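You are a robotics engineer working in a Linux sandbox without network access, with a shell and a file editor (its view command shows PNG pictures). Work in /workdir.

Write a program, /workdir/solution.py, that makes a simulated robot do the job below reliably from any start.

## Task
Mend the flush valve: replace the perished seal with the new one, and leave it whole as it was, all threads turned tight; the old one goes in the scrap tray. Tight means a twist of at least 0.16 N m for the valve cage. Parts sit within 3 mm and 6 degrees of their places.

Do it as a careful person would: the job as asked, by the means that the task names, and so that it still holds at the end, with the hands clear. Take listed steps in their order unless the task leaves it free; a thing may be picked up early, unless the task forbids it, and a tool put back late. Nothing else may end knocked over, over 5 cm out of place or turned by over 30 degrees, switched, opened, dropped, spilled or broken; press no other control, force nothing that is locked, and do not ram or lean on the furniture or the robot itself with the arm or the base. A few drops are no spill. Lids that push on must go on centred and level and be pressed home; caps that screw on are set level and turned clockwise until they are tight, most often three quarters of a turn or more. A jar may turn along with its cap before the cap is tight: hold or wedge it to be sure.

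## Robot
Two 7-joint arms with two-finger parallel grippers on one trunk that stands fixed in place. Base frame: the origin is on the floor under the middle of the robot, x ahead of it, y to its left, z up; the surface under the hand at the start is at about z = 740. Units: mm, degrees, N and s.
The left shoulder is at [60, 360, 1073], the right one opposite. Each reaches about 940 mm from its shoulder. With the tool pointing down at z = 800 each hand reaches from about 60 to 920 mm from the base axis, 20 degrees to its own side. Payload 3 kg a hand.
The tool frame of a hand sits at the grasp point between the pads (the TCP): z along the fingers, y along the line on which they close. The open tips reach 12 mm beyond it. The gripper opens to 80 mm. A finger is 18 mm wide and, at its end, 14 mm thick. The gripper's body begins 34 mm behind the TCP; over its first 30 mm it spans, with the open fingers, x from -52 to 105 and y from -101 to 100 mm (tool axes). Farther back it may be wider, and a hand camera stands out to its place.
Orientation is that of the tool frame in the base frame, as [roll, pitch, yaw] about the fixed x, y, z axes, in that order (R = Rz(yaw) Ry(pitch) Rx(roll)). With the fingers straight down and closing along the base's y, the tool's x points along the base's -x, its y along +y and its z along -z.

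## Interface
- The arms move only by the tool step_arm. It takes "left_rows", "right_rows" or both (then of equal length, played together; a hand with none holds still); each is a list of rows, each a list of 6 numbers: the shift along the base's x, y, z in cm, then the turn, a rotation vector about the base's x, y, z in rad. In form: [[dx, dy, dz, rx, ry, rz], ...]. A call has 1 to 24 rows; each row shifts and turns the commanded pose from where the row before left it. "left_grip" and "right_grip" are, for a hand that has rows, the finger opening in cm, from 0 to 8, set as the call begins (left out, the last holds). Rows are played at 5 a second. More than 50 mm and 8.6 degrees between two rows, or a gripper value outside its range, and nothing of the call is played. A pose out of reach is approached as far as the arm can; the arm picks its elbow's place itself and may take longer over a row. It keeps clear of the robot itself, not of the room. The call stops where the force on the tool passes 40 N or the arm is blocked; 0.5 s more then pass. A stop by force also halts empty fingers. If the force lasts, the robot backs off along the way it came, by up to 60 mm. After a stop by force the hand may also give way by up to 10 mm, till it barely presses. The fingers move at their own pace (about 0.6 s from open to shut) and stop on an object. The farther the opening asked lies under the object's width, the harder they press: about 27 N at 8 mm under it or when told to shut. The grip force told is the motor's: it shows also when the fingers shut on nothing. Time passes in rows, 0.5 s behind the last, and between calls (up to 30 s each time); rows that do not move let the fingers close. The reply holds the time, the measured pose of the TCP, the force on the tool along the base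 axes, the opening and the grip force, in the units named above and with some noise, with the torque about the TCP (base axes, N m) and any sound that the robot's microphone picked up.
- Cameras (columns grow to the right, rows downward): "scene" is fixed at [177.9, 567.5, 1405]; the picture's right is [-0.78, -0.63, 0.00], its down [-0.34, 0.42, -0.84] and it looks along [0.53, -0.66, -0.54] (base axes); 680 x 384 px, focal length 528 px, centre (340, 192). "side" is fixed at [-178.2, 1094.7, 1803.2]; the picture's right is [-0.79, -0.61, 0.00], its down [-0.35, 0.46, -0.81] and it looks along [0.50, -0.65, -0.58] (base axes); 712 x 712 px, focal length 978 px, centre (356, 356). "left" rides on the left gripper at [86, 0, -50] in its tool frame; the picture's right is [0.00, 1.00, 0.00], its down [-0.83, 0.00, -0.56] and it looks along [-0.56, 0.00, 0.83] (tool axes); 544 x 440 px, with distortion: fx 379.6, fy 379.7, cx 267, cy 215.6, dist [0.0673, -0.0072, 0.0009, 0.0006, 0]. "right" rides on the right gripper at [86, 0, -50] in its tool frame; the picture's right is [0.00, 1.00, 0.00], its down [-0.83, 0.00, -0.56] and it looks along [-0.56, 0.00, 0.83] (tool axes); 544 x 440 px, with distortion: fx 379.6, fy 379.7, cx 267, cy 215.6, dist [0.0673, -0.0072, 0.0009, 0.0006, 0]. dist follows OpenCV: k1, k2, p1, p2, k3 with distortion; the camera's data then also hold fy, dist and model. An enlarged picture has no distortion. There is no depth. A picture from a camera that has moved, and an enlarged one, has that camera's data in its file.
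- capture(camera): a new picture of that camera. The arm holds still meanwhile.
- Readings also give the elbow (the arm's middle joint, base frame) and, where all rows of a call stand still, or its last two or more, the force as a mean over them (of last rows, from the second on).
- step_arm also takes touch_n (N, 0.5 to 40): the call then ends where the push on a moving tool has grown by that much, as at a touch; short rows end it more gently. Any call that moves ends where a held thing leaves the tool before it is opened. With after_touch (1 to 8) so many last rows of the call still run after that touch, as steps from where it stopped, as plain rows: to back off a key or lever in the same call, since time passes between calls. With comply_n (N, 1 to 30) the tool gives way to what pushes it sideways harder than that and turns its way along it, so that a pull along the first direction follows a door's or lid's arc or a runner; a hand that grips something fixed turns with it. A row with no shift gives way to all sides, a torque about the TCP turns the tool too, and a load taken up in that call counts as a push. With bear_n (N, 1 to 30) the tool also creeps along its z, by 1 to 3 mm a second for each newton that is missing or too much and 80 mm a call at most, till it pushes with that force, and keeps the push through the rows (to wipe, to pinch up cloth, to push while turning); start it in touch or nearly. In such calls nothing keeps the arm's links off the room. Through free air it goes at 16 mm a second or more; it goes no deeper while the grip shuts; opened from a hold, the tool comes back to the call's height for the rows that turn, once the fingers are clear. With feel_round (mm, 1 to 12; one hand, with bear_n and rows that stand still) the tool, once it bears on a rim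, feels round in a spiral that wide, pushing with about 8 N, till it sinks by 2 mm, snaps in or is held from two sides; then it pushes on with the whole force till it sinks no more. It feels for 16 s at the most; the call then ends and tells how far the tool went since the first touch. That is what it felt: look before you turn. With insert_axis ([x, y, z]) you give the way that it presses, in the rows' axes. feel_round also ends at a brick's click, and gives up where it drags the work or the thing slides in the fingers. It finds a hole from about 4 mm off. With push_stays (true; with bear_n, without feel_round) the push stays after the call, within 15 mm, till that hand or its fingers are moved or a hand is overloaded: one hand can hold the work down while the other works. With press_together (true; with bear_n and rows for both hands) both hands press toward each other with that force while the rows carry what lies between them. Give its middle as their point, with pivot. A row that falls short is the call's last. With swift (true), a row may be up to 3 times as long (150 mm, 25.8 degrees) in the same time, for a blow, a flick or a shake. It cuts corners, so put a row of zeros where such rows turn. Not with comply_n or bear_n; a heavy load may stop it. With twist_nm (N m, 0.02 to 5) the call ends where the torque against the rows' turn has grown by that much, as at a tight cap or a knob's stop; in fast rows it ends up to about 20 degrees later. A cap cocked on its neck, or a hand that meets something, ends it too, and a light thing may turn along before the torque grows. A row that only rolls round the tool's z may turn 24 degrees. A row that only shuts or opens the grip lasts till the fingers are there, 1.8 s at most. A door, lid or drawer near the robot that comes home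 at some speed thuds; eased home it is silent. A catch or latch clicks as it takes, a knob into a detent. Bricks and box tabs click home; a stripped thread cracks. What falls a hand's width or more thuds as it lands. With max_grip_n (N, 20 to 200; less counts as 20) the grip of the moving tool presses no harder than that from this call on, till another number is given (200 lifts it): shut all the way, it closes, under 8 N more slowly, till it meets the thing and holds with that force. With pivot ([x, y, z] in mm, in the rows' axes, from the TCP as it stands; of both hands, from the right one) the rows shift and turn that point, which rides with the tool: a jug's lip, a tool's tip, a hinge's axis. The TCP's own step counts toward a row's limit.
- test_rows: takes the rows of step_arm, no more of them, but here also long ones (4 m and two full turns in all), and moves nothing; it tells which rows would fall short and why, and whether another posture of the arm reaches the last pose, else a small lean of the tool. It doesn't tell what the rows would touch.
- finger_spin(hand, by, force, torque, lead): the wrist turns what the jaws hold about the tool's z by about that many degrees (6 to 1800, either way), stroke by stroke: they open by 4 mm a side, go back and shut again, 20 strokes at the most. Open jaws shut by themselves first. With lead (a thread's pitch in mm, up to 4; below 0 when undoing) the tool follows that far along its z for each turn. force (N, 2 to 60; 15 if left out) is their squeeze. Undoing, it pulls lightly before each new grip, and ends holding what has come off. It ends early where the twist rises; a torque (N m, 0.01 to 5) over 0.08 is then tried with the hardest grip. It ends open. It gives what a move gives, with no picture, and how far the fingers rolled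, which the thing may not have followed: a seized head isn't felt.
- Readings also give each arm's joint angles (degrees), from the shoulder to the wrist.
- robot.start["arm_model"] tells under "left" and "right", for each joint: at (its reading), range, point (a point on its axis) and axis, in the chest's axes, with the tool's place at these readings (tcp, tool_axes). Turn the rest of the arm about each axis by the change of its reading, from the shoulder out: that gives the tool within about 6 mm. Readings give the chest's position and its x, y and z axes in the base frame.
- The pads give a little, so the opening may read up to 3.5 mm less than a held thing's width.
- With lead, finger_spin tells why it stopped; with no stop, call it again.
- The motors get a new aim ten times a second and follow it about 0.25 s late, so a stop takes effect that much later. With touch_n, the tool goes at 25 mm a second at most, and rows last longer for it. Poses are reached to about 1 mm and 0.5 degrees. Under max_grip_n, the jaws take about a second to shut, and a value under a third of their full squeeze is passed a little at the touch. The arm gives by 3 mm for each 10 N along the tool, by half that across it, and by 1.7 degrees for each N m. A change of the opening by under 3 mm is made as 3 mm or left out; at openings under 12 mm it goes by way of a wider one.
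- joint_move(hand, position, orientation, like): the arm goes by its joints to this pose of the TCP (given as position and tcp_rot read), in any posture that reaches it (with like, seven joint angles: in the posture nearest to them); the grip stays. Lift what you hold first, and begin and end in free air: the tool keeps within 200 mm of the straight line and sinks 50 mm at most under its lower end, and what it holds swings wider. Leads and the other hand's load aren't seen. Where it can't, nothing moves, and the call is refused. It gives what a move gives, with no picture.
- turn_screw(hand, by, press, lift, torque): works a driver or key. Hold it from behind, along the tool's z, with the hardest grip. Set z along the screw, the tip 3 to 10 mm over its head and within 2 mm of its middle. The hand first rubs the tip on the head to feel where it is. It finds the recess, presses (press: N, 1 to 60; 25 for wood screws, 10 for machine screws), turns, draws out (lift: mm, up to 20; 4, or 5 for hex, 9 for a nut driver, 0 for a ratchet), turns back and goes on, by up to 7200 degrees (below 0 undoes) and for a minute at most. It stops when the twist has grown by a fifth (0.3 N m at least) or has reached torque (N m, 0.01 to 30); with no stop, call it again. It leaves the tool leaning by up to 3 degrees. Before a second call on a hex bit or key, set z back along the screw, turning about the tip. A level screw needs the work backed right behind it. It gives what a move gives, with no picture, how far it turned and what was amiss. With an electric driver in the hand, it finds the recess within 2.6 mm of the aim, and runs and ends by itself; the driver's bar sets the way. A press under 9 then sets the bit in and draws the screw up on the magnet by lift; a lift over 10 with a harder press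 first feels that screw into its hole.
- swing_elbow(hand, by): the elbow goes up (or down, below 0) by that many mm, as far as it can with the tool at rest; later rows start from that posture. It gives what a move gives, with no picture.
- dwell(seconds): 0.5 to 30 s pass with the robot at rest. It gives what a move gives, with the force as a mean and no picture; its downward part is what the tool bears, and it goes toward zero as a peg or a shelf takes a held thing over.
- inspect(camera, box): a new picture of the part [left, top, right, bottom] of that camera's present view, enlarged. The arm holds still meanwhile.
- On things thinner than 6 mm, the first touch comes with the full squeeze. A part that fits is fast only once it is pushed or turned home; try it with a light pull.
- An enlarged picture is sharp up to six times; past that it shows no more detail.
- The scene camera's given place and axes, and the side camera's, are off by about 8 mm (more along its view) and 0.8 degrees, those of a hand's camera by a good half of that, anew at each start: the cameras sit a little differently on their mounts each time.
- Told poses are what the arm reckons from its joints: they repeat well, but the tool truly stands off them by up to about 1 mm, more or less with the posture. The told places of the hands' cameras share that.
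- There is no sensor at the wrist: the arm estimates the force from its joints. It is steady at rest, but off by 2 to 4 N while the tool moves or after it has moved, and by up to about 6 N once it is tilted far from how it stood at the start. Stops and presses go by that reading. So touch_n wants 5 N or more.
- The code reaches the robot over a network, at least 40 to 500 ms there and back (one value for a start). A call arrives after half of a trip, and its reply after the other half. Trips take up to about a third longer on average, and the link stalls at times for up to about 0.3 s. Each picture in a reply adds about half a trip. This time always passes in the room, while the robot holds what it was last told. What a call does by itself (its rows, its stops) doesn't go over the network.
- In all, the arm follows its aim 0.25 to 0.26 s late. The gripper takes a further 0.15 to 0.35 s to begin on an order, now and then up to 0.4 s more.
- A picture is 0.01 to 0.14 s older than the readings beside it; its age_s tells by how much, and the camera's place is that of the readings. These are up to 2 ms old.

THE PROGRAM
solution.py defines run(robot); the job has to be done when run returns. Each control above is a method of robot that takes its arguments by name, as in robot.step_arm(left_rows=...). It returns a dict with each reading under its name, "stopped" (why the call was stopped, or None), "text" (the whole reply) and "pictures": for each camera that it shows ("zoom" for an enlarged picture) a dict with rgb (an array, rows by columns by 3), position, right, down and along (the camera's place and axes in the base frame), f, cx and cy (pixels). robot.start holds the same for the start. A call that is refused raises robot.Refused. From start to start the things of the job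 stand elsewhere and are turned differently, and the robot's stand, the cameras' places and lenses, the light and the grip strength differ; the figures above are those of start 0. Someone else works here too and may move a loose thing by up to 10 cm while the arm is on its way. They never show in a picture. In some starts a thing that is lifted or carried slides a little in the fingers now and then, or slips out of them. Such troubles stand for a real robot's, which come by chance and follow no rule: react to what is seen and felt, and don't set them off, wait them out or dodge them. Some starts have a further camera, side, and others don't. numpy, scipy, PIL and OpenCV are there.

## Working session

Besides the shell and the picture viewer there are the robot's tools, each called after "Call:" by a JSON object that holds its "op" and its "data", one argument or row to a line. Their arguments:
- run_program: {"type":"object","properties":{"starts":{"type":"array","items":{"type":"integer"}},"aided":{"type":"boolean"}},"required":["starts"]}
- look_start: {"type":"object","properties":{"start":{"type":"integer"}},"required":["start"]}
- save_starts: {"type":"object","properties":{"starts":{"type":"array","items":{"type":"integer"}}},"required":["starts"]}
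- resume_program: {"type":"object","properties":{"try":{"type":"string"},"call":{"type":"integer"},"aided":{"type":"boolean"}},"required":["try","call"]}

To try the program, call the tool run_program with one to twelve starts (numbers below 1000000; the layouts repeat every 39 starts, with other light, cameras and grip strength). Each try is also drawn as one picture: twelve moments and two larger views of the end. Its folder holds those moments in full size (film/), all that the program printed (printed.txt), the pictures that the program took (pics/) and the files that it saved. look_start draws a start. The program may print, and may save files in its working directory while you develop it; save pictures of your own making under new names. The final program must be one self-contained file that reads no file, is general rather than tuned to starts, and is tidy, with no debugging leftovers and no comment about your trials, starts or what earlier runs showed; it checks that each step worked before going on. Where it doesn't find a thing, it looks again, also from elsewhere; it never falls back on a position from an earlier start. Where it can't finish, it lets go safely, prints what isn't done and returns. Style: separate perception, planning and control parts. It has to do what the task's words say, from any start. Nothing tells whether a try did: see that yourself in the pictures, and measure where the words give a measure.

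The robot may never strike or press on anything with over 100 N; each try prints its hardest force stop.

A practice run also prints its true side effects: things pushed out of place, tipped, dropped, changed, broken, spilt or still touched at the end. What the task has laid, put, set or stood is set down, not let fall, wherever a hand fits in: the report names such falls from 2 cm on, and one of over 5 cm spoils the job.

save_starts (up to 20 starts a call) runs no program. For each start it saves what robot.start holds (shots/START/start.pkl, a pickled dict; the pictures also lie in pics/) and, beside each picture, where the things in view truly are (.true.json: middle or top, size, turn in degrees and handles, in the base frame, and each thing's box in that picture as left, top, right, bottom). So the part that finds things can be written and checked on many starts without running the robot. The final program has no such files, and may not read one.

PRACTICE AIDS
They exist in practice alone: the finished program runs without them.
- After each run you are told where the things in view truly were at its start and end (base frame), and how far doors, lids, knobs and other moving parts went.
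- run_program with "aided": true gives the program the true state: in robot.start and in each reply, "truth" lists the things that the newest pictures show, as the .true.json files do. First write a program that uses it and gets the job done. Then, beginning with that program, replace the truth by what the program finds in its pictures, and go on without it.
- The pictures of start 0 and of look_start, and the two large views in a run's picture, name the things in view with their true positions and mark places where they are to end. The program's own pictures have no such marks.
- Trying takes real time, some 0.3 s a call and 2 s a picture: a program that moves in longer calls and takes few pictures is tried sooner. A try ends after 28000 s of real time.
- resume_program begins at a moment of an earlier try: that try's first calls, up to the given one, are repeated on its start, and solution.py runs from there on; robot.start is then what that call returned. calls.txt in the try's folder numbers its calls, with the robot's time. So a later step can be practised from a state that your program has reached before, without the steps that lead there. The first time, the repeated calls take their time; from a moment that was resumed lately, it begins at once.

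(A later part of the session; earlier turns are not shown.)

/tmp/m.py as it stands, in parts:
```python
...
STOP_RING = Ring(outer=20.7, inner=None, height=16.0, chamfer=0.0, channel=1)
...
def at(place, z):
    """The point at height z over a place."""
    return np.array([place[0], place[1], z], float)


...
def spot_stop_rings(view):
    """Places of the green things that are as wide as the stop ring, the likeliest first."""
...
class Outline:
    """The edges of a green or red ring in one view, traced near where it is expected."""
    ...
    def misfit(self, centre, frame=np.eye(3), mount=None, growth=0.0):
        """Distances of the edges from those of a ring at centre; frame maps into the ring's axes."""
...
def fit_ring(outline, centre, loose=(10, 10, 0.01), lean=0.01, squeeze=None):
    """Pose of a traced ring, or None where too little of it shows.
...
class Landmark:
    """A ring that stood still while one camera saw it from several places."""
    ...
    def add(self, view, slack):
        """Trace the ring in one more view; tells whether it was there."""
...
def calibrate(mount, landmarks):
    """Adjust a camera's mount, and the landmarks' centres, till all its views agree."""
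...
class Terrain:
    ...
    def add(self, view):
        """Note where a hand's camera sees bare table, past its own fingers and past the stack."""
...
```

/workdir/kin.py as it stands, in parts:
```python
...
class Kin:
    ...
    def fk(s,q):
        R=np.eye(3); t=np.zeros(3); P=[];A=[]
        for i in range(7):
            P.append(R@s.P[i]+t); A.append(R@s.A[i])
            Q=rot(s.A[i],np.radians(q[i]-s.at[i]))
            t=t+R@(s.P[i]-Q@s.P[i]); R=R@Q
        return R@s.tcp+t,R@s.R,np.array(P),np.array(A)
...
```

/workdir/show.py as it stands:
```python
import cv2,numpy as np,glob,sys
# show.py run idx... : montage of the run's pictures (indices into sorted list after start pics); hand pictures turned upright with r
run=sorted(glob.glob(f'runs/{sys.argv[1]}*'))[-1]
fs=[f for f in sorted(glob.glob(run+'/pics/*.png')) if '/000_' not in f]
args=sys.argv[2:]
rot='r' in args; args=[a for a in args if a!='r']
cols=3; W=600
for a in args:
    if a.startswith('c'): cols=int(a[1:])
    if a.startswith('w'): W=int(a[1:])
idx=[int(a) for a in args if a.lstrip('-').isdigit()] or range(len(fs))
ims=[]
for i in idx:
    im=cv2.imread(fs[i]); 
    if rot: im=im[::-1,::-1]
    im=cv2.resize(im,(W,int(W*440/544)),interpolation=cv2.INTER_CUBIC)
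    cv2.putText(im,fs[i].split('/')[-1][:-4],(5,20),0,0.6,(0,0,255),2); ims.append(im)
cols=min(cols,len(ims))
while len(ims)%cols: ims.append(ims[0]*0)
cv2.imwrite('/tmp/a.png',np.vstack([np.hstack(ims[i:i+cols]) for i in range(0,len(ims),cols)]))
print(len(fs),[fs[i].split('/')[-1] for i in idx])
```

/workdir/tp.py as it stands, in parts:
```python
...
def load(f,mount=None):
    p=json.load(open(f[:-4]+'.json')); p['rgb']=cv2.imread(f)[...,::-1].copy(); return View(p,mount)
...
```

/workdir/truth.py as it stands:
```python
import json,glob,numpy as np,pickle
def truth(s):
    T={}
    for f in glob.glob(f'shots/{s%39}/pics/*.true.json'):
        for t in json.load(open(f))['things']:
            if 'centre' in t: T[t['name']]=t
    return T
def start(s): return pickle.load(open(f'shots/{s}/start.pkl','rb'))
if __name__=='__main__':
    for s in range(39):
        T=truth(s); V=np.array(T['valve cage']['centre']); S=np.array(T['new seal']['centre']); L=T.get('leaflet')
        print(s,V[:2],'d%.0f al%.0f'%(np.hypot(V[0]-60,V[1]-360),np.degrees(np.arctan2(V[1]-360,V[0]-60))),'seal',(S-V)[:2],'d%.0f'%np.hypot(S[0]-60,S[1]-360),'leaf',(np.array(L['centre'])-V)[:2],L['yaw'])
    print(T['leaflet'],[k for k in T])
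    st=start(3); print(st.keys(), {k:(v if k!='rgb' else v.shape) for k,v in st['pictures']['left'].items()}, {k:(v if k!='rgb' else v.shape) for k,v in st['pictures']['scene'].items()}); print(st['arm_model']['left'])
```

```bash
cd /workdir; cut -c1-230 runs/017_start0/log.txt | head -110
```

```text
== survey (call 0, t=0)
   -> rank_stop_rings: ([704.84 -19.57 874.  ],[1014.51   58.99  874.  ])
[1] 1.6 step l n4 g80.0 p=[580.7,65.0,1119.8] h=-10.1 tl=15.1 F=[-0.4,-1.2,-0.8] Mz=-0.06 w=80.0/0.1 q=[18,17,11,86,1,91,20]  newseal[538,46,744]y26t0 liftube[710,-20,856]y-90t0 storing[710,-20,874]y-90t0 flubutt[710,-20,916]y-90t
[2] 2.4 step l n1 p=[581.2,65.2,1120.2] h=-10.0 tl=15.1 F=[-1.0,-1.8,-0.2] Mz=-0.09 w=80.0/0.1 q=[18,18,11,86,2,91,20]  
[3] 2.4 capt l n0 p=[581.2,65.2,1120.2] h=-10.0 tl=15.1 F=[-1.0,-1.8,-0.2] Mz=-0.09 w=80.0/0.1  
[4] 4.8 step l n8 g80.0 p=[684.5,30.2,1040.6] h=-66.0 tl=0.1 F=[1.7,-1.1,-0.9] Mz=0.03 w=80.0/0.1 q=[15,31,17,80,-9,70,-33]  lealeaf[1039,16,873]y-91t0 scrtray[685,-290,752]y-90t0
[5] 5.5 step l n1 p=[684.5,30.3,1040.0] h=-65.7 tl=0.1 F=[1.5,-0.6,-0.9] Mz=0.03 w=80.0/0.0 q=[15,31,17,80,-9,70,-33]  
[6] 5.5 capt l n0 p=[684.5,30.3,1040.0] h=-65.7 tl=0.1 F=[1.5,-0.6,-0.9] Mz=0.03 w=80.0/0.0  
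   -> fit_ring: F[713.09 -26.59 879.2 ]lean0.0e0.51
   -> fit_ring: F[706.81 -21.94 881.18]lean0.0e0.29
   -> calibrate: [ 4.33 -2.11  7.4 ][ 0.23 -0.02 -0.09] [711.09 -21.1  874.12]x2
== measure_valve (call 6, t=5.5)
[7] 7.6 step l n6 p=[711.1,-21.5,995.1] h=-110.5 tl=0.4 F=[0.9,-1.7,-0.1] Mz=-0.21 w=80.0/0.2 q=[16,45,22,65,-16,72,-73]  
[8] 9.0 step l n4 p=[711.0,-21.3,923.6] h=-110.3 tl=0.1 F=[-0.2,-1.4,-0.8] Mz=0.06 w=80.0/0.0 q=[16,49,21,69,-18,65,-72]  
[9] 9.0 capt l n0 p=[711.0,-21.3,923.6] h=-110.3 tl=0.1 F=[-0.2,-1.4,-0.8] Mz=0.06 w=80.0/0.0  
   -> fit_ring: F[710.9  -21.8  873.73]lean0.0e0.16
[10] 11.4 step l n8 p=[711.4,-20.8,924.2] h=-50.1 tl=0.2 F=[1.5,0.7,-1.6] Mz=-0.09 w=80.0/0.1 q=[23,47,11,70,-9,64,-16]  
[11] 11.4 capt l n0 p=[711.4,-20.8,924.2] h=-50.1 tl=0.2 F=[1.5,0.7,-1.6] Mz=-0.09 w=80.0/0.1  
   -> fit_ring: F[711.85 -19.86 873.94]lean0.0e0.16
[12] 13.8 step l n8 p=[710.7,-21.6,924.4] h=9.5 tl=0.4 F=[0.6,-2.1,-1.2] Mz=-0.02 w=80.0/0.1 q=[29,47,1,70,-1,64,40]  
[13] 13.8 capt l n0 p=[710.7,-21.6,924.4] h=9.5 tl=0.4 F=[0.6,-2.1,-1.2] Mz=-0.02 w=80.0/0.1  
   -> fit_ring: F[711.43 -17.85 873.34]lean0.0e0.25
[14] 15.0 step l n2 p=[711.0,-21.6,993.9] h=9.3 tl=0.3 F=[0.3,-1.1,-0.4] Mz=-0.03 w=80.0/0.1 q=[29,43,2,65,-1,72,40]  
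   -> calibrate: [ 1.54 -2.29  6.65][ 0.41  0.47 -0.43] [709.85 -19.8  874.72]x5
   -> spot_seal: [536.85  46.2  744.5 ]
== search (call 14, t=15.0)
[15] 17.9 step l n8 g80.0 p=[457.3,99.3,1060.4] h=-33.2 tl=9.4 F=[0.2,-2.5,-2.7] Mz=0.02 w=80.0/0.0 q=[25,-6,8,126,1,70,-1]  
[16] 18.7 step l n1 p=[457.1,99.4,1060.5] h=-33.2 tl=9.8 F=[0.0,-3.1,-2.2] Mz=0.01 w=80.0/0.0 q=[25,-6,8,126,1,70,0]  
[17] 18.7 capt l n0 p=[457.1,99.4,1060.5] h=-33.2 tl=9.8 F=[0.0,-3.1,-2.2] Mz=0.01 w=80.0/0.0  
   -> spot_seal: [535.45  46.8  744.5 ]
   -> fit_ring: F[538.63  44.99 742.01]lean0.0e0.59
   -> search: [535.45  46.8  744.5 ]
== unscrew_cage (call 17, t=18.7)
[18] 20.7 step r n4 p=[539.2,-369.7,1090.3] h=0.1 tl=0.1 F=[-0.1,-1.7,-0.1] Mz=0.19 w=80.0/0.0 q=[1,-12,-2,130,0,63,-1]  
[19] 24.1 join l n0 p=[651.5,107.3,1050.4] h=114.7 tl=90.0 F=[1.3,4.5,6.2] Mz=-0.38 w=80.0/0.0 q=[-31,19,44,125,112,58,31]  
[20] 26.1 step l n7 g78.0 p=[671.9,61.5,848.1] h=114.6 tl=90.0 F=[0.5,4.9,3.2] Mz=-0.31 w=80.0/0.1 q=[-18,52,34,109,111,56,11]  
[21] 26.1 capt l n0 p=[671.9,61.5,848.1] h=114.6 tl=90.0 F=[0.5,4.9,3.2] Mz=-0.31 w=80.0/0.1  
   -> fit_ring: F[709.63 -19.38 872.44]lean0.0e0.23
   -> stop_ring_height: 872.44
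[22] 28.1 step l n6 p=[710.2,-18.5,847.6] h=114.8 tl=90.0 F=[2.7,5.3,4.9] Mz=-0.5 w=80.0/0.1 q=[-8,59,35,95,114,49,13]  
[23] 29.3 step l n3 p=[709.2,-20.6,847.5] h=94.6 tl=90.0 F=[0.9,5.4,3.9] Mz=-0.24 w=80.0/0.0 q=[-4,62,29,85,87,61,34]  
[24] 30.1 step l n1 p=[710.3,-19.9,848.8] h=94.9 tl=90.0 F=[0.9,5.8,3.9] Mz=-0.2 w=80.0/0.1 q=[-5,62,29,85,88,61,34]  
[25] 31.8 step l n1 g0.0 p=[709.9,-20.0,848.9] h=94.8 tl=90.0 F=[-2.3,5.4,4.2] Mz=-0.16 w=54.7/27.5 q=[-5,62,29,85,87,61,34]  
[26] 34.6 step l n11 g0.0 p=[709.6,-19.8,849.3] h=141.8 tl=89.9 F=[-3.9,5.5,5.3] Mz=-0.84 w=54.7/27.2 q=[-9,58,40,102,155,52,-20]  storing[710,-20,875]y-44t0 valcage[710,-20,820]y-44t0
[27] 38.4 step l n10 g72.0 p=[709.7,-19.4,848.8] h=94.3 tl=89.9 F=[1.5,4.5,4.0] Mz=-0.24 w=71.8/0.0 q=[-6,63,31,85,86,60,34]  storing[710,-20,875]y-43t0 valcage[710,-20,820]y-43t0
[28] 41.6 step l n11 g0.0 p=[709.4,-19.8,849.6] h=141.8 tl=90.0 F=[-3.2,3.7,3.9] Mz=-0.51 w=54.1/26.5 q=[-11,60,42,102,154,51,-21]  storing[710,-20,875]y4t0 valcage[710,-20,820]y4t0
[29] 44.6 step l n10 g72.0 p=[710.3,-20.1,848.9] h=94.2 tl=90.0 F=[2.3,4.2,3.7] Mz=-0.25 w=72.0/0.0 q=[-7,64,33,85,84,59,34]  storing[710,-20,875]y3t0 valcage[710,-20,820]y2t0
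[30] 48.0 step l n11 g0.0 p=[709.8,-19.8,849.8] h=141.5 tl=90.0 F=[-1.6,2.9,5.0] Mz=-0.4 w=55.2/27.3 q=[-12,61,44,101,153,50,-23]  storing[710,-20,876]y50t0 valcage[710,-20,821]y50t0
[31] 51.0 step l n10 g72.0 p=[709.6,-20.3,849.9] h=94.4 tl=90.0 F=[0.2,5.4,6.0] Mz=-0.04 w=72.0/0.1 q=[-8,64,34,85,83,58,34]  
[32] 54.2 step l n11 g0.0 p=[709.9,-20.1,850.1] h=141.7 tl=90.1 F=[-2.5,6.1,5.3] Mz=-0.57 w=54.1/27.0 q=[-15,63,47,101,152,49,-25]  storing[710,-20,876]y97t0 valcage[710,-20,821]y97t0
[33] 57.2 step l n10 g72.0 p=[710.3,-20.0,847.8] h=94.3 tl=90.0 F=[2.7,4.2,5.4] Mz=-0.29 w=72.0/0.1 q=[-10,65,37,85,80,56,34]  
[34] 60.8 step l n11 g0.0 p=[710.1,-20.3,849.0] h=141.9 tl=90.0 F=[-0.2,3.8,4.8] Mz=-0.84 w=55.2/27.2 q=[-17,65,49,101,152,48,-28]  storing[710,-20,877]y144t0 valcage[710,-20,822]y144t0
[35] 63.9 step l n10 g72.0 p=[709.8,-20.1,848.8] h=94.2 tl=90.1 F=[1.0,2.2,5.4] Mz=-0.1 w=72.0/0.0 q=[-12,66,39,85,78,55,35]  
[36] 67.1 step l n11 g0.0 p=[709.9,-19.9,850.5] h=141.6 tl=89.9 F=[-0.4,3.4,6.6] Mz=-0.51 w=54.3/26.7 q=[-19,67,52,100,150,47,-30]  storing[710,-20,877]y-169t0 valcage[710,-20,822]y-169t0
[37] 70.4 step l n10 g72.0 p=[710.3,-19.8,849.6] h=94.3 tl=89.9 F=[1.8,2.7,4.4] Mz=-0.37 w=72.2/0.1 q=[-13,67,42,85,76,53,35]  
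[38] 73.6 step l n11 g0.0 p=[709.8,-20.1,850.2] h=141.3 tl=89.8 F=[0.7,6.3,6.1] Mz=-0.77 w=54.5/27.3 q=[-21,70,54,100,149,45,-33]  storing[710,-20,878]y-121t0 valcage[710,-20,823]y-121t0
[39] 76.7 step l n10 g72.0 p=[709.4,-19.8,847.6] h=94.7 tl=90.0 F=[0.4,2.5,4.7] Mz=-0.03 w=71.5/0.1 q=[-15,69,44,86,74,51,35]  
[40] 79.9 step l n11 g0.0 p=[709.7,-19.8,848.9] h=142.0 tl=89.9 F=[-0.3,7.6,2.9] Mz=-0.54 w=54.7/27.0 q=[-23,73,57,100,149,44,-36]  storing[710,-20,878]y-74t0 valcage[710,-20,823]y-74t0
[41] 81.1 step l n3 p=[709.7,-19.8,849.0] h=141.9 tl=89.8 F=[-0.1,5.4,-12.5] Mz=-0.51 w=54.7/27.4 q=[-23,73,57,100,149,44,-36]  
[42] 82.1 step l n2 p=[709.7,-19.8,849.0] h=142.0 tl=89.9 F=[-2.2,6.4,3.0] Mz=-0.54 w=54.7/26.8 q=[-23,73,57,100,149,44,-36]  
   -> comes_up: False
[43] 84.9 step l n10 g72.0 p=[709.3,-19.6,849.5] h=94.4 tl=90.1 F=[0.6,4.3,5.1] Mz=-0.07 w=71.8/0.1 q=[-17,71,48,86,70,49,36]  
[44] 88.3 step l n11 g0.0 p=[709.5,-19.6,850.0] h=141.6 tl=90.0 F=[-0.5,6.3,6.7] Mz=-0.58 w=54.1/27.2 q=[-26,77,60,99,147,41,-39]  storing[710,-20,879]y-29t0 valcage[710,-20,824]y-27t0
[45] 89.5 step l n3 p=[709.5,-19.6,850.0] h=141.6 tl=90.0 F=[0.7,6.3,-9.8] Mz=-0.62 w=54.1/26.5 q=[-26,78,61,99,147,41,-40]  
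[46] 90.5 step l n2 p=[709.5,-19.6,850.0] h=141.6 tl=90.0 F=[-1.4,6.9,5.8] Mz=-0.63 w=54.1/26.7 q=[-26,78,61,99,147,41,-40]  
   -> comes_up: False
[47] 93.5 step l n10 g72.0 p=[710.7,-20.2,849.2] h=94.3 tl=90.0 F=[1.9,1.6,5.5] Mz=-0.32 w=72.0/0.0 q=[-18,72,50,85,68,48,37]  storing[710,-20,879]y-28t0 valcage[710,-20,824]y-26t0
[48] 96.7 step l n11 g0.0 p=[710.7,-20.4,849.7] h=141.7 tl=89.9 F=[-1.1,3.0,5.9] Mz=-0.53 w=55.2/27.3 q=[-28,82,64,98,146,38,-45]  storing[710,-20,879]y19t0 valcage[710,-20,824]y21t0
[49] 97.9 step l n3 p=[710.6,-20.6,849.8] h=141.6 tl=89.9 F=[0.5,3.8,-10.8] Mz=-0.5 w=55.2/27.0 q=[-28,82,64,98,146,38,-45]  
[50] 98.9 step l n2 p=[710.6,-20.6,849.8] h=141.6 tl=89.9 F=[-1.6,4.6,5.1] Mz=-0.49 w=55.2/27.1 q=[-28,82,64,98,146,38,-44]  
   -> comes_up: False
[51] 101.9 step l n10 g72.0 p=[709.1,-20.9,848.9] h=94.4 tl=90.0 F=[0.0,4.0,4.9] Mz=-0.08 w=72.0/0.0 q=[-19,74,52,86,65,46,37]  
[52] 105.8 step l n11 g0.0 p=[710.4,-20.5,849.3] h=141.5 tl=90.0 F=[2.3,7.1,4.4] Mz=-0.64 w=54.1/27.1 q=[-28,82,64,98,145,39,-44]  storing[710,-20,880]y66t0 valcage[710,-20,825]y68t0
[53] 107.0 step l n3 p=[710.4,-20.5,849.3] h=141.4 tl=90.0 F=[4.3,6.2,-2.7] Mz=-0.63 w=54.1/27.5 q=[-28,82,64,98,145,39,-44]  
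[54] 108.0 step l n2 p=[710.4,-20.5,849.3] h=141.5 tl=90.0 F=[2.9,7.1,4.3] Mz=-0.64 w=54.1/27.4 q=[-28,82,64,98,146,39,-44]  
   -> comes_up: False
[55] 111.8 step l n10 g72.0 p=[710.2,-20.4,847.8] h=94.9 tl=90.3 F=[0.1,3.9,5.5] Mz=-0.1 w=72.0/0.1 q=[-20,75,53,86,64,45,37]  valcage[710,-20,825]y67t0
[56] 115.0 step l n11 g0.0 p=[711.1,-19.8,849.7] h=141.8 tl=90.0 F=[-0.1,5.6,5.7] Mz=-0.56 w=55.2/27.0 q=[-27,81,63,98,146,39,-43]  storing[711,-20,880]y113t1 valcage[710,-20,825]y114t1
[57] 116.2 step l n3 p=[710.7,-20.1,853.0] h=141.7 tl=90.0 F=[-0.1,5.8,4.6] Mz=-0.58 w=55.2/27.2 q=[-27,81,63,98,146,39,-43]  storing[711,-20,884]y113t1 valcage[710,-20,829]y114t1
[58] 117.2 step l n2 p=[711.0,-20.1,849.6] h=141.7 tl=90.0 F=[-0.5,5.3,6.8] Mz=-0.52 w=55.2/26.7 q=[-27,81,63,98,146,39,-42]  storing[711,-20,880]y113t1 valcage[710,-20,825]y114t1
   -> comes_up: True
[59] 118.4 step l n1 g78.0 p=[711.0,-20.1,849.5] h=141.7 tl=90.0 F=[-0.3,5.3,5.9] Mz=-0.54 w=78.2/0.1 q=[-27,81,63,98,146,39,-42]  storing[710,-20,880]y113t0 valcage[710,-20,825]y115t0
[60] 120.0 step l n4 p=[709.3,-19.8,848.1] h=114.6 tl=90.0 F=[2.1,5.3,5.2] Mz=-0.46 w=78.2/0.0 q=[-26,80,63,93,93,27,7]  
[61] 121.5 step l n4 p=[672.5,61.8,847.0] h=114.8 tl=90.0 F=[0.9,6.6,5.8] Mz=-0.46 w=78.2/0.1 q=[-40,75,63,108,91,30,5]  
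[62] 123.3 step l n6 p=[651.9,106.9,1050.7] h=114.7 tl=90.0 F=[0.2,4.0,4.6] Mz=-0.34 w=78.2/0.0 q=[-59,55,83,122,94,24,22]  
[63] 126.9 join l n0 p=[579.3,280.3,1070.2] h=-44.8 tl=0.1 F=[1.2,-1.4,-2.3] Mz=0.03 w=78.2/0.0 q=[20,-4,-11,123,-1,60,-35]  
   -> unscrew_cage: 564.00
== lift_stack (call 63, t=126.9)
Traceback (most recent call last):
  File "solution.py", line 1305, in run
    try: (globals().get('dev_run') or _run)(robot)
         ~~~~~~~~~~~~~~~~~~~~~~~~~~~~~~~~~~^^^^^^^
  File "solution.py", line 1249, in run
    job.do()
    ~~~~~~^^
  File "solution.py", line 829, in do
    self.lift_stack()
    ~~~~~~~~~~~~~~~^^
  File "solution.py", line 1276, in g
    r = f(*a, **k)
  File "solution.py", line 990, in lift_stack
    self.loose_height = self.stop_ring_height(self.watch_valve(), STOP_RING_HEIGHT + 6)
                                              ~~~~~~~~~~~~~~~~^^
  File "solution.py", line 963, in watch_valve
    self.travel(self.left, Pose(eye - rotation.apply(CAMERA_AT), rotation), opening=80)
    ~~~~~~~~~~~^^^^^^^^^^^^^^^^^^^^^^^^^^^^^^^^^^^^^^^^^^^^^^^^^^^^^^^^^^^^^^^^^^^^^^^^
  File "solution.py", line 850, in travel
    route = self.terrain.route(arm.pose, goal)
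  File "solution.py", line 521, in route
    return [a] * (z > start.position[2] + 1) + [b] * (z > goal.position[2] + 1) + [goal]
```

```bash
cd /workdir && cat kin.py | head -40; for s in 0 6 7 12 13 18 21 23 24 26 29 33; do echo "S$s $(grep -- '-> calibrate' runs/017_start$s/log.txt | tail -1 | cut -c18-) | $(grep -- '-> search' runs/017_start$s/log.txt|cut -c14-) $(grep -- '-> stop_ring_h' runs/017_start$s/log.txt|cut -c24-) $(grep -- '-> unscrew' runs/017_start$s/log.txt|cut -c20-) $(grep -B3 'comes_up: True' runs/017_start$s/log.txt | grep -o 'q=[^ ]*' | tail -1)"; done; grep -h -i -E "stopp|sound|short|crack|click|thud" runs/017_*/log.txt | cut -c1-250 | head
```

```text
import numpy as np, pickle
from scipy.spatial.transform import Rotation as Ro
from lib0 import toolR
def rot(a,t):
    K=np.array([[0,-a[2],a[1]],[a[2],0,-a[0]],[-a[1],a[0],0]])
    return np.eye(3)+np.sin(t)*K+(1-np.cos(t))*K@K
class Kin:
    def __init__(s,start,h):
        m=start['arm_model'][h]; c=np.array(start['chest position'])
        s.at=np.array(m['at']); s.rng=np.array(m['range']); s.P=np.array(m['point'])+c
        s.A=np.array(m['axis']); s.A/=np.linalg.norm(s.A,axis=1)[:,None]
        s.tcp=np.array(m['tcp'])+c; s.R=np.array(m['tool_axes']).T
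    def fk(s,q):
        R=np.eye(3); t=np.zeros(3); P=[];A=[]
        for i in range(7):
            P.append(R@s.P[i]+t); A.append(R@s.A[i])
            Q=rot(s.A[i],np.radians(q[i]-s.at[i]))
            t=t+R@(s.P[i]-Q@s.P[i]); R=R@Q
        return R@s.tcp+t,R@s.R,np.array(P),np.array(A)
    def ik(s,p,R,q,it=60,margin=3):
        q=np.array(q,float)
        for _ in range(it):
            t,Q,P,A=s.fk(q)
            e=np.r_[(p-t)/300,Ro.from_matrix(R@Q.T).as_rotvec()]
            if np.linalg.norm(e)<1e-3: return q
            J=np.vstack([np.cross(A,t-P).T/300,A.T])
            dq=J.T@np.linalg.solve(J@J.T+1e-3*np.eye(6),e)
            dq*=min(1,0.3/np.abs(dq).max())
            q=np.clip(q+np.degrees(dq),s.rng[:,0]+margin,s.rng[:,1]-margin)
        return None
S0 [ 1.54 -2.29  6.65][ 0.41  0.47 -0.43] [709.85 -19.8  874.72]x5 |  [535.45  46.8  744.5 ]  872.44  564.00 q=[-27,81,63,98,146,39,-42]
S6 [ 2.12  4.83 -0.81][-0.17  0.36 -0.59] [709.51  79.46 873.68]x5 |  [553.16 166.12 744.5 ]  873.41  564.00 q=[-41,79,63,109,146,43,-45]
S7 [ 2.64 -1.07  5.09][-0.09  0.25  0.3 ] [761.25 -70.08 872.39]x5 |  [770.5   97.77 744.5 ]  None  564.00 q=[-14,83,62,79,144,32,-36]
S12 [ 2.7  -1.44  0.5 ][-0.09  0.36  0.42] [810.16 129.94 874.9 ]x5 |  [816.85 305.88 744.5 ]  873.53  564.00 q=[-35,81,62,90,145,36,-39]
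S13 [2.95 0.55 6.23][-0.06  0.25  0.6 ] [760.01  79.75 874.23]x5 |  [606.7   23.81 744.5 ]  873.21  564.00 q=[-36,83,64,98,146,38,-45]
S18 [-2.88  0.17 -4.12][-0.07  0.38  0.12] [659.78  29.8  874.55]x5 |  [485.78   1.8  744.5 ]  873.09  564.00 q=[-38,78,62,114,145,45,-45]
S21 [-2.7   0.29 -1.95][ 0.18  0.01 -0.2 ] [660.18 128.64 876.21]x5 |  [750.43 130.89 744.5 ]  874.29  564.00 q=[-8,39,24,127,161,70,-9]
S23 [-2.97  2.89 -2.31][-0.28 -0.01  0.04] [610.55 -19.78 874.  ]x5 |  [742.49 -87.4  744.5 ]  873.19  564.00 q=[-37,82,65,117,145,44,-50]
S24 [1.43 2.55 5.09][-0.08  0.39  0.29] [610.07 -20.17 874.18]x5 |  [660.67 126.03 744.5 ]  873.00  564.00 q=[-36,82,64,117,145,44,-50]
S26 [-1.19  3.87 -2.66][ 0.1  -0.36  0.09] [660.18  79.68 873.94]x5 |  [783.12 259.46 744.5 ]  872.98  564.00 q=[-42,71,59,120,147,50,-41]
S29 [-4.5  -1.23 -4.46][-0.16  0.25 -0.07] [759.98 -19.71 874.34]x5 |  [844.75 101.52 744.5 ]  872.81  564.00 q=[-22,82,62,87,145,35,-38]
S33 [-1.24  3.69 -0.73][ 0.04  0.38 -0.34] [660.39 -70.12 874.94]x5 |  [565.47 179.41 744.5 ]  872.95  564.00 q=[-24,81,63,102,146,40,-44]
```

View /workdir/runs/017_start0/film.png

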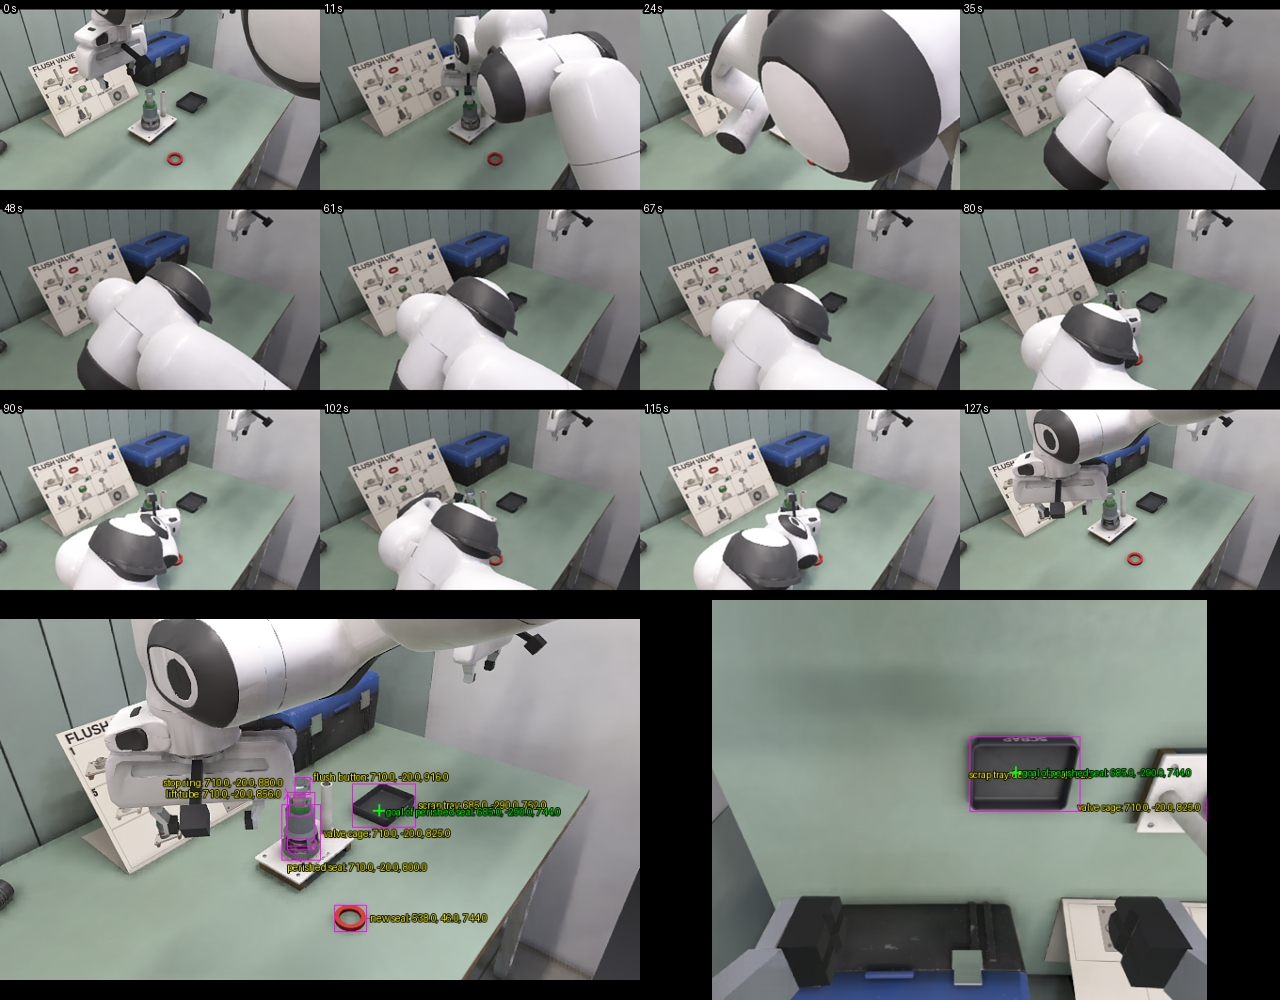

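```bash
cd /workdir && python3 - <<'E'
import numpy as np
from kin import Kin
from truth import start
np.set_printoptions(precision=0,suppress=True,linewidth=200)
k=Kin(start(0),'left'); print(k.rng)
for q in ([-5,62,29,85,87,61,34],[-9,58,40,102,155,52,-20],[-27,81,63,98,146,39,-42],[-20,75,53,86,64,45,37],[-14,83,62,79,144,32,-36],[-37,82,65,117,145,44,-50],[-8,39,24,127,161,70,-9]):
    t,R,P,A=k.fk(q); print(q,t,P[3],P[4],P[6])
E
grep -A12 '== unscrew' runs/017_start7/log.txt | cut -c1-200; grep -A12 '== unscrew' runs/017_start21/log.txt | cut -c1-200; grep -B1 -A22 '== search' runs/017_start21/log.txt | cut -c1-200 | head -30; python3 show.py 017_start7 r 0 1 2 3 4 5 6 c4 w400
```

```text
[[-164.  164.]
 [ -99.   99.]
 [-164.  164.]
 [   6.  174.]
 [-164.  164.]
 [ -33.  179.]
 [-209.  119.]]
[-5, 62, 29, 85, 87, 61, 34] [713. -13. 848.] [ 375.  347. 1158.] [646. 188. 922.] [704.  86. 849.]
[-9, 58, 40, 102, 155, 52, -20] [707. -21. 848.] [ 366.  355. 1187.] [564. 131. 932.] [629.  41. 849.]
[-27, 81, 63, 98, 146, 39, -42] [709. -22. 849.] [ 377.  439. 1085.] [585. 153. 914.] [631.  40. 849.]
[-20, 75, 53, 86, 64, 45, 37] [708. -22. 846.] [ 381.  407. 1107.] [639. 180. 916.] [700.  77. 846.]
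[-14, 83, 62, 79, 144, 32, -36] [757. -73. 851.] [ 387.  366. 1073.] [632.  99. 924.] [681.  -9. 852.]
[-37, 82, 65, 117, 145, 44, -50] [611. -20. 855.] [ 359.  492. 1082.] [504. 170. 910.] [537.  47. 855.]
[-8, 39, 24, 127, 161, 70, -9] [661. 126. 852.] [ 320.  363. 1271.] [487. 240. 938.] [574. 175. 852.]
== unscrew_cage (call 17, t=19.4)
[18] 21.0 step r n2 p=[590.5,-420.7,1089.8] h=-0.0 tl=0.3 F=[0.8,1.7,-0.8] Mz=-0.02 w=80.0/0.1 q=[-2,-3,-4,119,0,64,-6]  
[19] 24.4 join l n0 p=[705.2,58.5,1049.6] h=113.3 tl=90.0 F=[-2.0,0.1,2.7] Mz=0.09 w=80.0/0.0 q=[-32,37,56,110,104,43,31]  
[20] 26.4 step l n7 g78.0 p=[725.7,12.5,849.0] h=113.5 tl=90.0 F=[-0.9,0.5,2.4] Mz=0.15 w=80.0/0.0 q=[-17,64,43,93,102,45,16]  
[21] 26.4 capt l n0 p=[725.7,12.5,849.0] h=113.5 tl=90.0 F=[-0.9,0.5,2.4] Mz=0.15 w=80.0/0.0  
   -> fit_ring: F[760.02 -74.12 867.56]lean0.0e0.14
   -> stop_ring_height: None
[22] 28.5 step l n6 p=[761.4,-70.4,847.3] h=113.5 tl=89.9 F=[-0.4,-0.8,1.2] Mz=0.07 w=80.0/0.0 q=[-4,72,43,75,101,39,21]  
[23] 29.7 step l n3 p=[760.6,-70.4,847.4] h=93.4 tl=90.1 F=[-1.5,-0.9,1.5] Mz=0.05 w=80.0/0.1 q=[2,75,33,62,77,57,45]  
[24] 31.5 step l n1 g0.0 p=[759.6,-70.7,847.6] h=93.5 tl=90.2 F=[-5.5,1.9,1.2] Mz=0.16 w=55.0/26.9 q=[1,75,34,62,77,57,45]  
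[25] 34.3 step l n11 g0.0 p=[758.5,-71.1,847.9] h=140.6 tl=89.9 F=[-6.7,-2.3,2.6] Mz=0.44 w=55.0/27.4 q=[-8,73,50,81,149,38,-26]  storing[760,-70,875]y-43t0 valcage[760,-70,820]y-43t0
[26] 37.8 step l n10 g72.0 p=[760.2,-70.5,848.4] h=93.2 tl=90.1 F=[-1.1,1.2,0.9] Mz=0.26 w=72.0/0.1 q=[0,76,36,62,74,56,46]  
[27] 41.1 step l n11 g0.0 p=[758.2,-70.9,849.0] h=140.4 tl=90.2 F=[-5.6,0.4,2.4] Mz=0.24 w=54.0/27.0 q=[-10,76,53,80,147,37,-29]  storing[760,-70,875]y6t0 valcage[760,-70,820]y5t0
== unscrew_cage (call 23, t=29.6)
[24] 31.8 step r n3 p=[490.0,-221.3,1089.9] h=0.0 tl=0.1 F=[-0.5,0.7,-0.5] Mz=-0.06 w=80.0/0.0 q=[15,-18,3,135,1,63,17]  
[25] 35.4 join l n0 p=[582.0,245.3,1050.3] h=124.0 tl=90.0 F=[-4.1,-0.5,1.0] Mz=0.18 w=80.0/0.0 q=[6,-1,-11,145,114,74,32]  
[26] 37.5 step l n7 g78.0 p=[610.2,202.6,847.9] h=123.8 tl=90.2 F=[-2.0,-0.3,0.8] Mz=0.04 w=80.0/0.1 q=[6,35,-6,132,124,85,13]  
[27] 37.5 capt l n0 p=[610.2,202.6,847.9] h=123.8 tl=90.2 F=[-2.0,-0.3,0.8] Mz=0.04 w=80.0/0.1  
   -> fit_ring: F[658.87 130.98 874.29]lean0.0e0.15
   -> stop_ring_height: 874.29
[28] 39.9 step l n6 p=[659.5,128.7,847.5] h=123.8 tl=89.7 F=[-3.6,0.5,1.5] Mz=0.08 w=80.0/0.1 q=[12,39,-3,121,132,78,16]  
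[29] 41.2 step l n3 p=[660.6,129.3,848.0] h=104.1 tl=90.1 F=[-3.7,-0.7,0.8] Mz=0.08 w=80.0/0.0 q=[10,45,-6,111,110,86,25]  
[30] 43.1 step l n1 g0.0 p=[660.1,129.0,848.2] h=104.1 tl=90.2 F=[-3.6,-1.9,0.8] Mz=0.08 w=54.1/25.0 q=[10,44,-6,111,110,86,25]  
[31] 46.3 step l n11 g0.0 p=[660.2,128.9,848.8] h=151.0 tl=90.3 F=[-4.5,0.2,1.6] Mz=0.08 w=54.1/24.5 q=[0,37,16,128,164,72,-5]  storing[660,130,875]y-43t0 valcage[660,130,820]y-43t0
[32] 49.4 step l n10 g72.0 p=[659.9,129.3,849.2] h=103.9 tl=90.0 F=[-3.1,-0.3,2.5] Mz=0.12 w=72.0/0.2 q=[-2,44,7,110,103,79,23]  
[33] 52.7 step l n11 g0.0 p=[660.2,129.3,850.0] h=150.9 tl=90.1 F=[-3.6,-0.9,1.2] Mz=0.02 w=55.0/24.8 q=[0,37,17,128,163,72,-5]  storing[660,130,875]y4t0 valcage[660,130,820]y4t0
   -> spot_seal: [750.43 130.89 744.5 ]
== search (call 14, t=17.4)
[15] 20.0 step l n5 g80.0 p=[660.2,160.8,1059.0] h=-18.3 tl=10.1 F=[-1.1,-0.4,-0.8] Mz=-0.05 w=80.0/0.0 q=[20,22,-1,89,0,80,0]  
[16] 21.0 step l n1 p=[660.1,160.7,1059.5] h=-18.1 tl=10.0 F=[-1.3,-0.1,-0.7] Mz=-0.06 w=80.0/0.1 q=[20,22,-2,89,0,80,0]  
[17] 21.0 capt l n0 p=[660.1,160.7,1059.5] h=-18.1 tl=10.0 F=[-1.3,-0.1,-0.7] Mz=-0.06 w=80.0/0.1  
   -> spot_seal: [752.93 130.89 744.5 ]
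   -> fit_ring: F[764.98 127.16 719.47]lean0.0e1.35
[18] 23.9 step l n6 g80.0 p=[441.2,221.5,1059.8] h=-20.2 tl=9.9 F=[-2.1,0.3,1.0] Mz=0.0 w=80.0/0.0 q=[20,-18,0,138,0,70,0]  
[19] 24.8 step l n1 p=[441.6,221.3,1059.7] h=-20.2 tl=10.1 F=[-2.4,-0.8,0.4] Mz=-0.03 w=80.0/0.2 q=[20,-18,0,138,0,70,0]  
[20] 24.8 capt l n0 p=[441.6,221.3,1059.7] h=-20.2 tl=10.1 F=[-2.4,-0.8,0.4] Mz=-0.03 w=80.0/0.2  
   -> spot_seal: None
[21] 27.9 step l n5 g80.0 p=[584.3,357.4,1061.5] h=-0.3 tl=10.0 F=[-1.7,0.4,-0.2] Mz=-0.12 w=80.0/0.1 q=[10,2,-10,115,0,72,0]  
[22] 29.6 step l n1 p=[584.4,358.1,1060.8] h=-0.3 tl=10.0 F=[-0.5,0.7,0.3] Mz=-0.08 w=80.0/0.1 q=[10,2,-10,115,0,72,0]  
[23] 29.6 capt l n0 p=[584.4,358.1,1060.8] h=-0.3 tl=10.0 F=[-0.5,0.7,0.3] Mz=-0.08 w=80.0/0.1  
   -> spot_seal: [750.43 130.89 744.5 ]
   -> fit_ring: F[761.87 120.56 731.6 ]lean0.0e0.69
   -> search: [750.43 130.89 744.5 ]
== unscrew_cage (call 23, t=29.6)
[24] 31.8 step r n3 p=[490.0,-221.3,1089.9] h=0.0 tl=0.1 F=[-0.5,0.7,-0.5] Mz=-0.06 w=80.0/0.0 q=[15,-18,3,135,1,63,17]  
[25] 35.4 join l n0 p=[582.0,245.3,1050.3] h=124.0 tl=90.0 F=[-4.1,-0.5,1.0] Mz=0.18 w=80.0/0.0 q=[6,-1,-11,145,114,74,32]  
[26] 37.5 step l n7 g78.0 p=[610.2,202.6,847.9] h=123.8 tl=90.2 F=[-2.0,-0.3,0.8] Mz=0.04 w=80.0/0.1 q=[6,35,-6,132,124,85,13]  
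[27] 37.5 capt l n0 p=[610.2,202.6,847.9] h=123.8 tl=90.2 F=[-2.0,-0.3,0.8] Mz=0.04 w=80.0/0.1  
   -> fit_ring: F[658.87 130.98 874.29]lean0.0e0.15
   -> stop_ring_height: 874.29
7 ['003_left.png', '007_left.png', '010_left.png', '013_left.png', '015_left.png', '020_left.png', '025_left.png']
```

View /tmp/a.png

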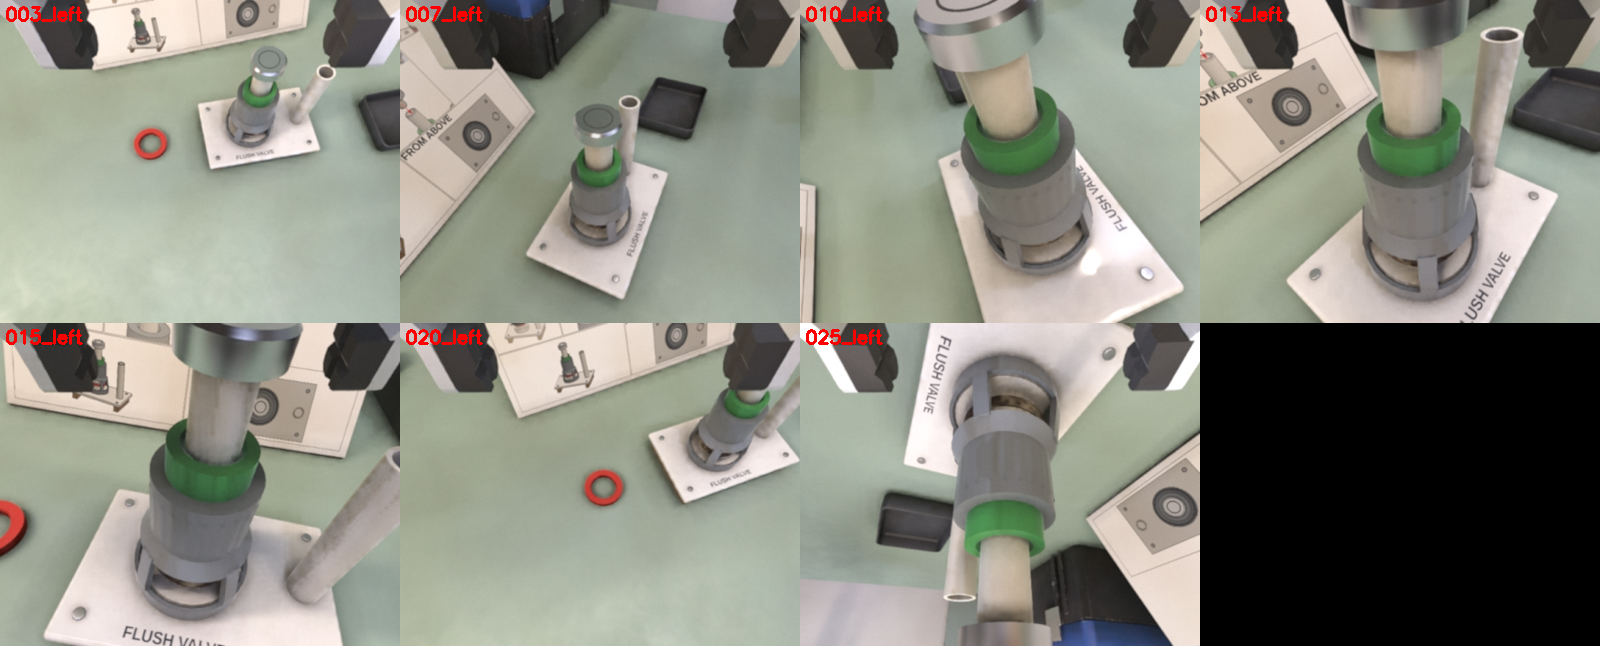

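```bash
cd /workdir && grep -E "fit_ring|calib|capt" runs/017_start7/log.txt | cut -c1-120; cat > tr.py <<'E'
import sys,glob; from tp import *
np.set_printoptions(precision=2,suppress=True,linewidth=220)
for s in map(int,sys.argv[1:]):
    fs=[f for f in sorted(glob.glob(f'runs/017_start{s}/pics/*_left.png')) if '/000_' not in f]
    V=np.array(truth(s)['stop ring']['centre'],float); mount=np.zeros(6)
    vs=[load(f,mount) for f in fs]
    m=Landmark(STOP_RING,spot_stop_rings(vs[1])[0])
    for v in vs[:2]: m.add(v,22)
    calibrate(mount,[m])
    for v in vs[2:5]: m.add(v,12)
    calibrate(mount,[m]); print(s,mount[:3],np.degrees(mount[3:]),m.centre-V,len(m.outlines))
    print('   ',[ '%.2f'%np.percentile(np.abs(o.misfit(m.centre)),70) for o in m.outlines], [fit_ring(o,m.centre,loose=(10,10,10)).centre-V for o in m.outlines])
    o=Outline(vs[-1],STOP_RING,m.centre,14); f=fit_ring(o,at(m.centre,874),loose=(.4,.4,20)); print('   side',f.centre-V,f.error,len(o.outer))
    m.outlines.append(o);calibrate(mount,[m]); print('   +side',mount[:3],np.degrees(mount[3:]),m.centre-V,[ '%.2f'%np.percentile(np.abs(o.misfit(m.centre)),70) for o in m.outlines])
E
python3 tr.py 7 0 21 12
```

```text
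[3] 2.9 capt l n0 p=[633.6,22.0,1120.0] h=-10.0 tl=15.1 F=[-4.4,2.0,-0.7] Mz=-0.02 w=80.0/0.0  
[6] 6.2 capt l n0 p=[722.9,1.4,1040.3] h=-66.7 tl=5.1 F=[-3.0,0.9,-1.0] Mz=0.17 w=80.0/0.1  
   -> fit_ring: F[762.43 -75.13 873.77]lean0.0e0.30
   -> fit_ring: F[757.81 -71.49 873.38]lean0.0e0.28
   -> calibrate: [5.41 0.98 1.09][ 0.18  0.03 -0.05] [762.77 -69.04 873.96]x2
[9] 9.9 capt l n0 p=[753.1,-64.4,921.9] h=-111.3 tl=12.2 F=[-2.2,-0.1,1.7] Mz=0.19 w=80.0/0.0  
   -> fit_ring: F[762.67 -71.64 874.69]lean0.0e0.11
[11] 12.4 capt l n0 p=[753.5,-63.5,923.2] h=-50.8 tl=11.9 F=[-3.4,0.2,-0.3] Mz=0.11 w=80.0/0.0  
   -> fit_ring: F[763.1  -69.09 874.59]lean0.0e0.17
[13] 14.8 capt l n0 p=[753.4,-63.7,922.8] h=8.4 tl=12.0 F=[-4.1,0.2,-0.1] Mz=0.09 w=80.0/0.1  
   -> fit_ring: F[761.47 -67.48 874.05]lean0.0e0.19
   -> calibrate: [ 2.64 -1.07  5.09][-0.09  0.25  0.3 ] [761.25 -70.08 872.39]x5
[17] 19.4 capt l n0 p=[680.7,127.5,1061.0] h=-20.7 tl=9.9 F=[-3.3,1.7,-1.2] Mz=0.02 w=80.0/0.0  
   -> fit_ring: F[774.66  95.84 739.53]lean0.0e0.48
[21] 26.4 capt l n0 p=[725.7,12.5,849.0] h=113.5 tl=90.0 F=[-0.9,0.5,2.4] Mz=0.15 w=80.0/0.0  
   -> fit_ring: F[760.02 -74.12 867.56]lean0.0e0.14
7 [ 2.64 -1.09  5.1 ] [-0.1   0.25  0.3 ] [ 1.25 -0.08 -1.63] 5
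    ['0.67', '0.44', '0.60', '0.56', '0.62'] [array([ 4.02, -1.63, -5.53]), array([ 2.36, -2.52, -4.96]), array([ 0.88, -2.15, -3.74]), array([ 2.56, -1.74, -3.33]), array([ 3.46, -0.07, -3.44])]
   side [ 0.03 -4.14 -6.44] 0.13693187806489956 219
   +side [ 2.37 -1.63  3.4 ] [ 0.23  0.01 -1.22] [ 0.94 -0.49 -3.01] ['1.17', '1.59', '0.37', '0.20', '0.59', '0.54']
0 [ 1.54 -2.28  6.65] [ 0.42  0.47 -0.43] [-0.15  0.2   0.73] 5
    ['0.43', '0.34', '0.21', '0.25', '0.34'] [array([ 1.78, -0.76, -2.52]), array([ 0.17, -0.64, -0.41]), array([-0.35, -0.49, -0.07]), array([ 0.07, -0.26,  0.19]), array([ 0.85,  0.42, -0.4 ])]
   side [-0.37  0.62 -1.57] 0.23215830573985663 216
   +side [ 1.52 -3.35  7.89] [ 0.38  0.47 -0.47] [-0.17  0.2  -0.97] ['0.39', '0.35', '0.18', '0.25', '0.31', '0.32']
21 [-2.69  0.33 -1.99] [ 0.18  0.01 -0.2 ] [ 0.19 -1.36  2.27] 5
    ['0.40', '0.25', '0.15', '0.31', '0.20'] [array([ 1.17, -1.75,  0.3 ]), array([ 0.63, -2.06,  1.2 ]), array([ 0.09, -1.32,  2.2 ]), array([ 0.74, -1.6 ,  2.04]), array([ 0.36, -1.3 ,  1.74])]
   side [-1.16  1.01  0.28] 0.14722371937041032 203
   +side [-2.66 -1.21  0.32] [ 0.07  0.02 -0.14] [ 0.22 -1.34 -0.05] ['0.43', '0.44', '0.12', '0.34', '0.21', '0.17']
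12 [ 2.69 -1.43  0.49] [-0.09  0.36  0.42] [ 0.16 -0.06  0.91] 5
    ['0.29', '0.24', '0.25', '0.30', '0.20'] [array([ 1.  , -0.44, -0.79]), array([ 0.55, -0.64, -0.01]), array([ 0.05, -0.34,  0.91]), array([ 0.5 , -0.01,  0.36]), array([ 0.27, -0.18,  0.94])]
   side [-0.22  0.74 -0.47] 0.165058385499347 212
   +side [ 2.67 -2.3   1.42] [-0.16  0.39  0.53] [ 0.26 -0.09 -0.33] ['0.34', '0.26', '0.25', '0.31', '0.19', '0.17']
```

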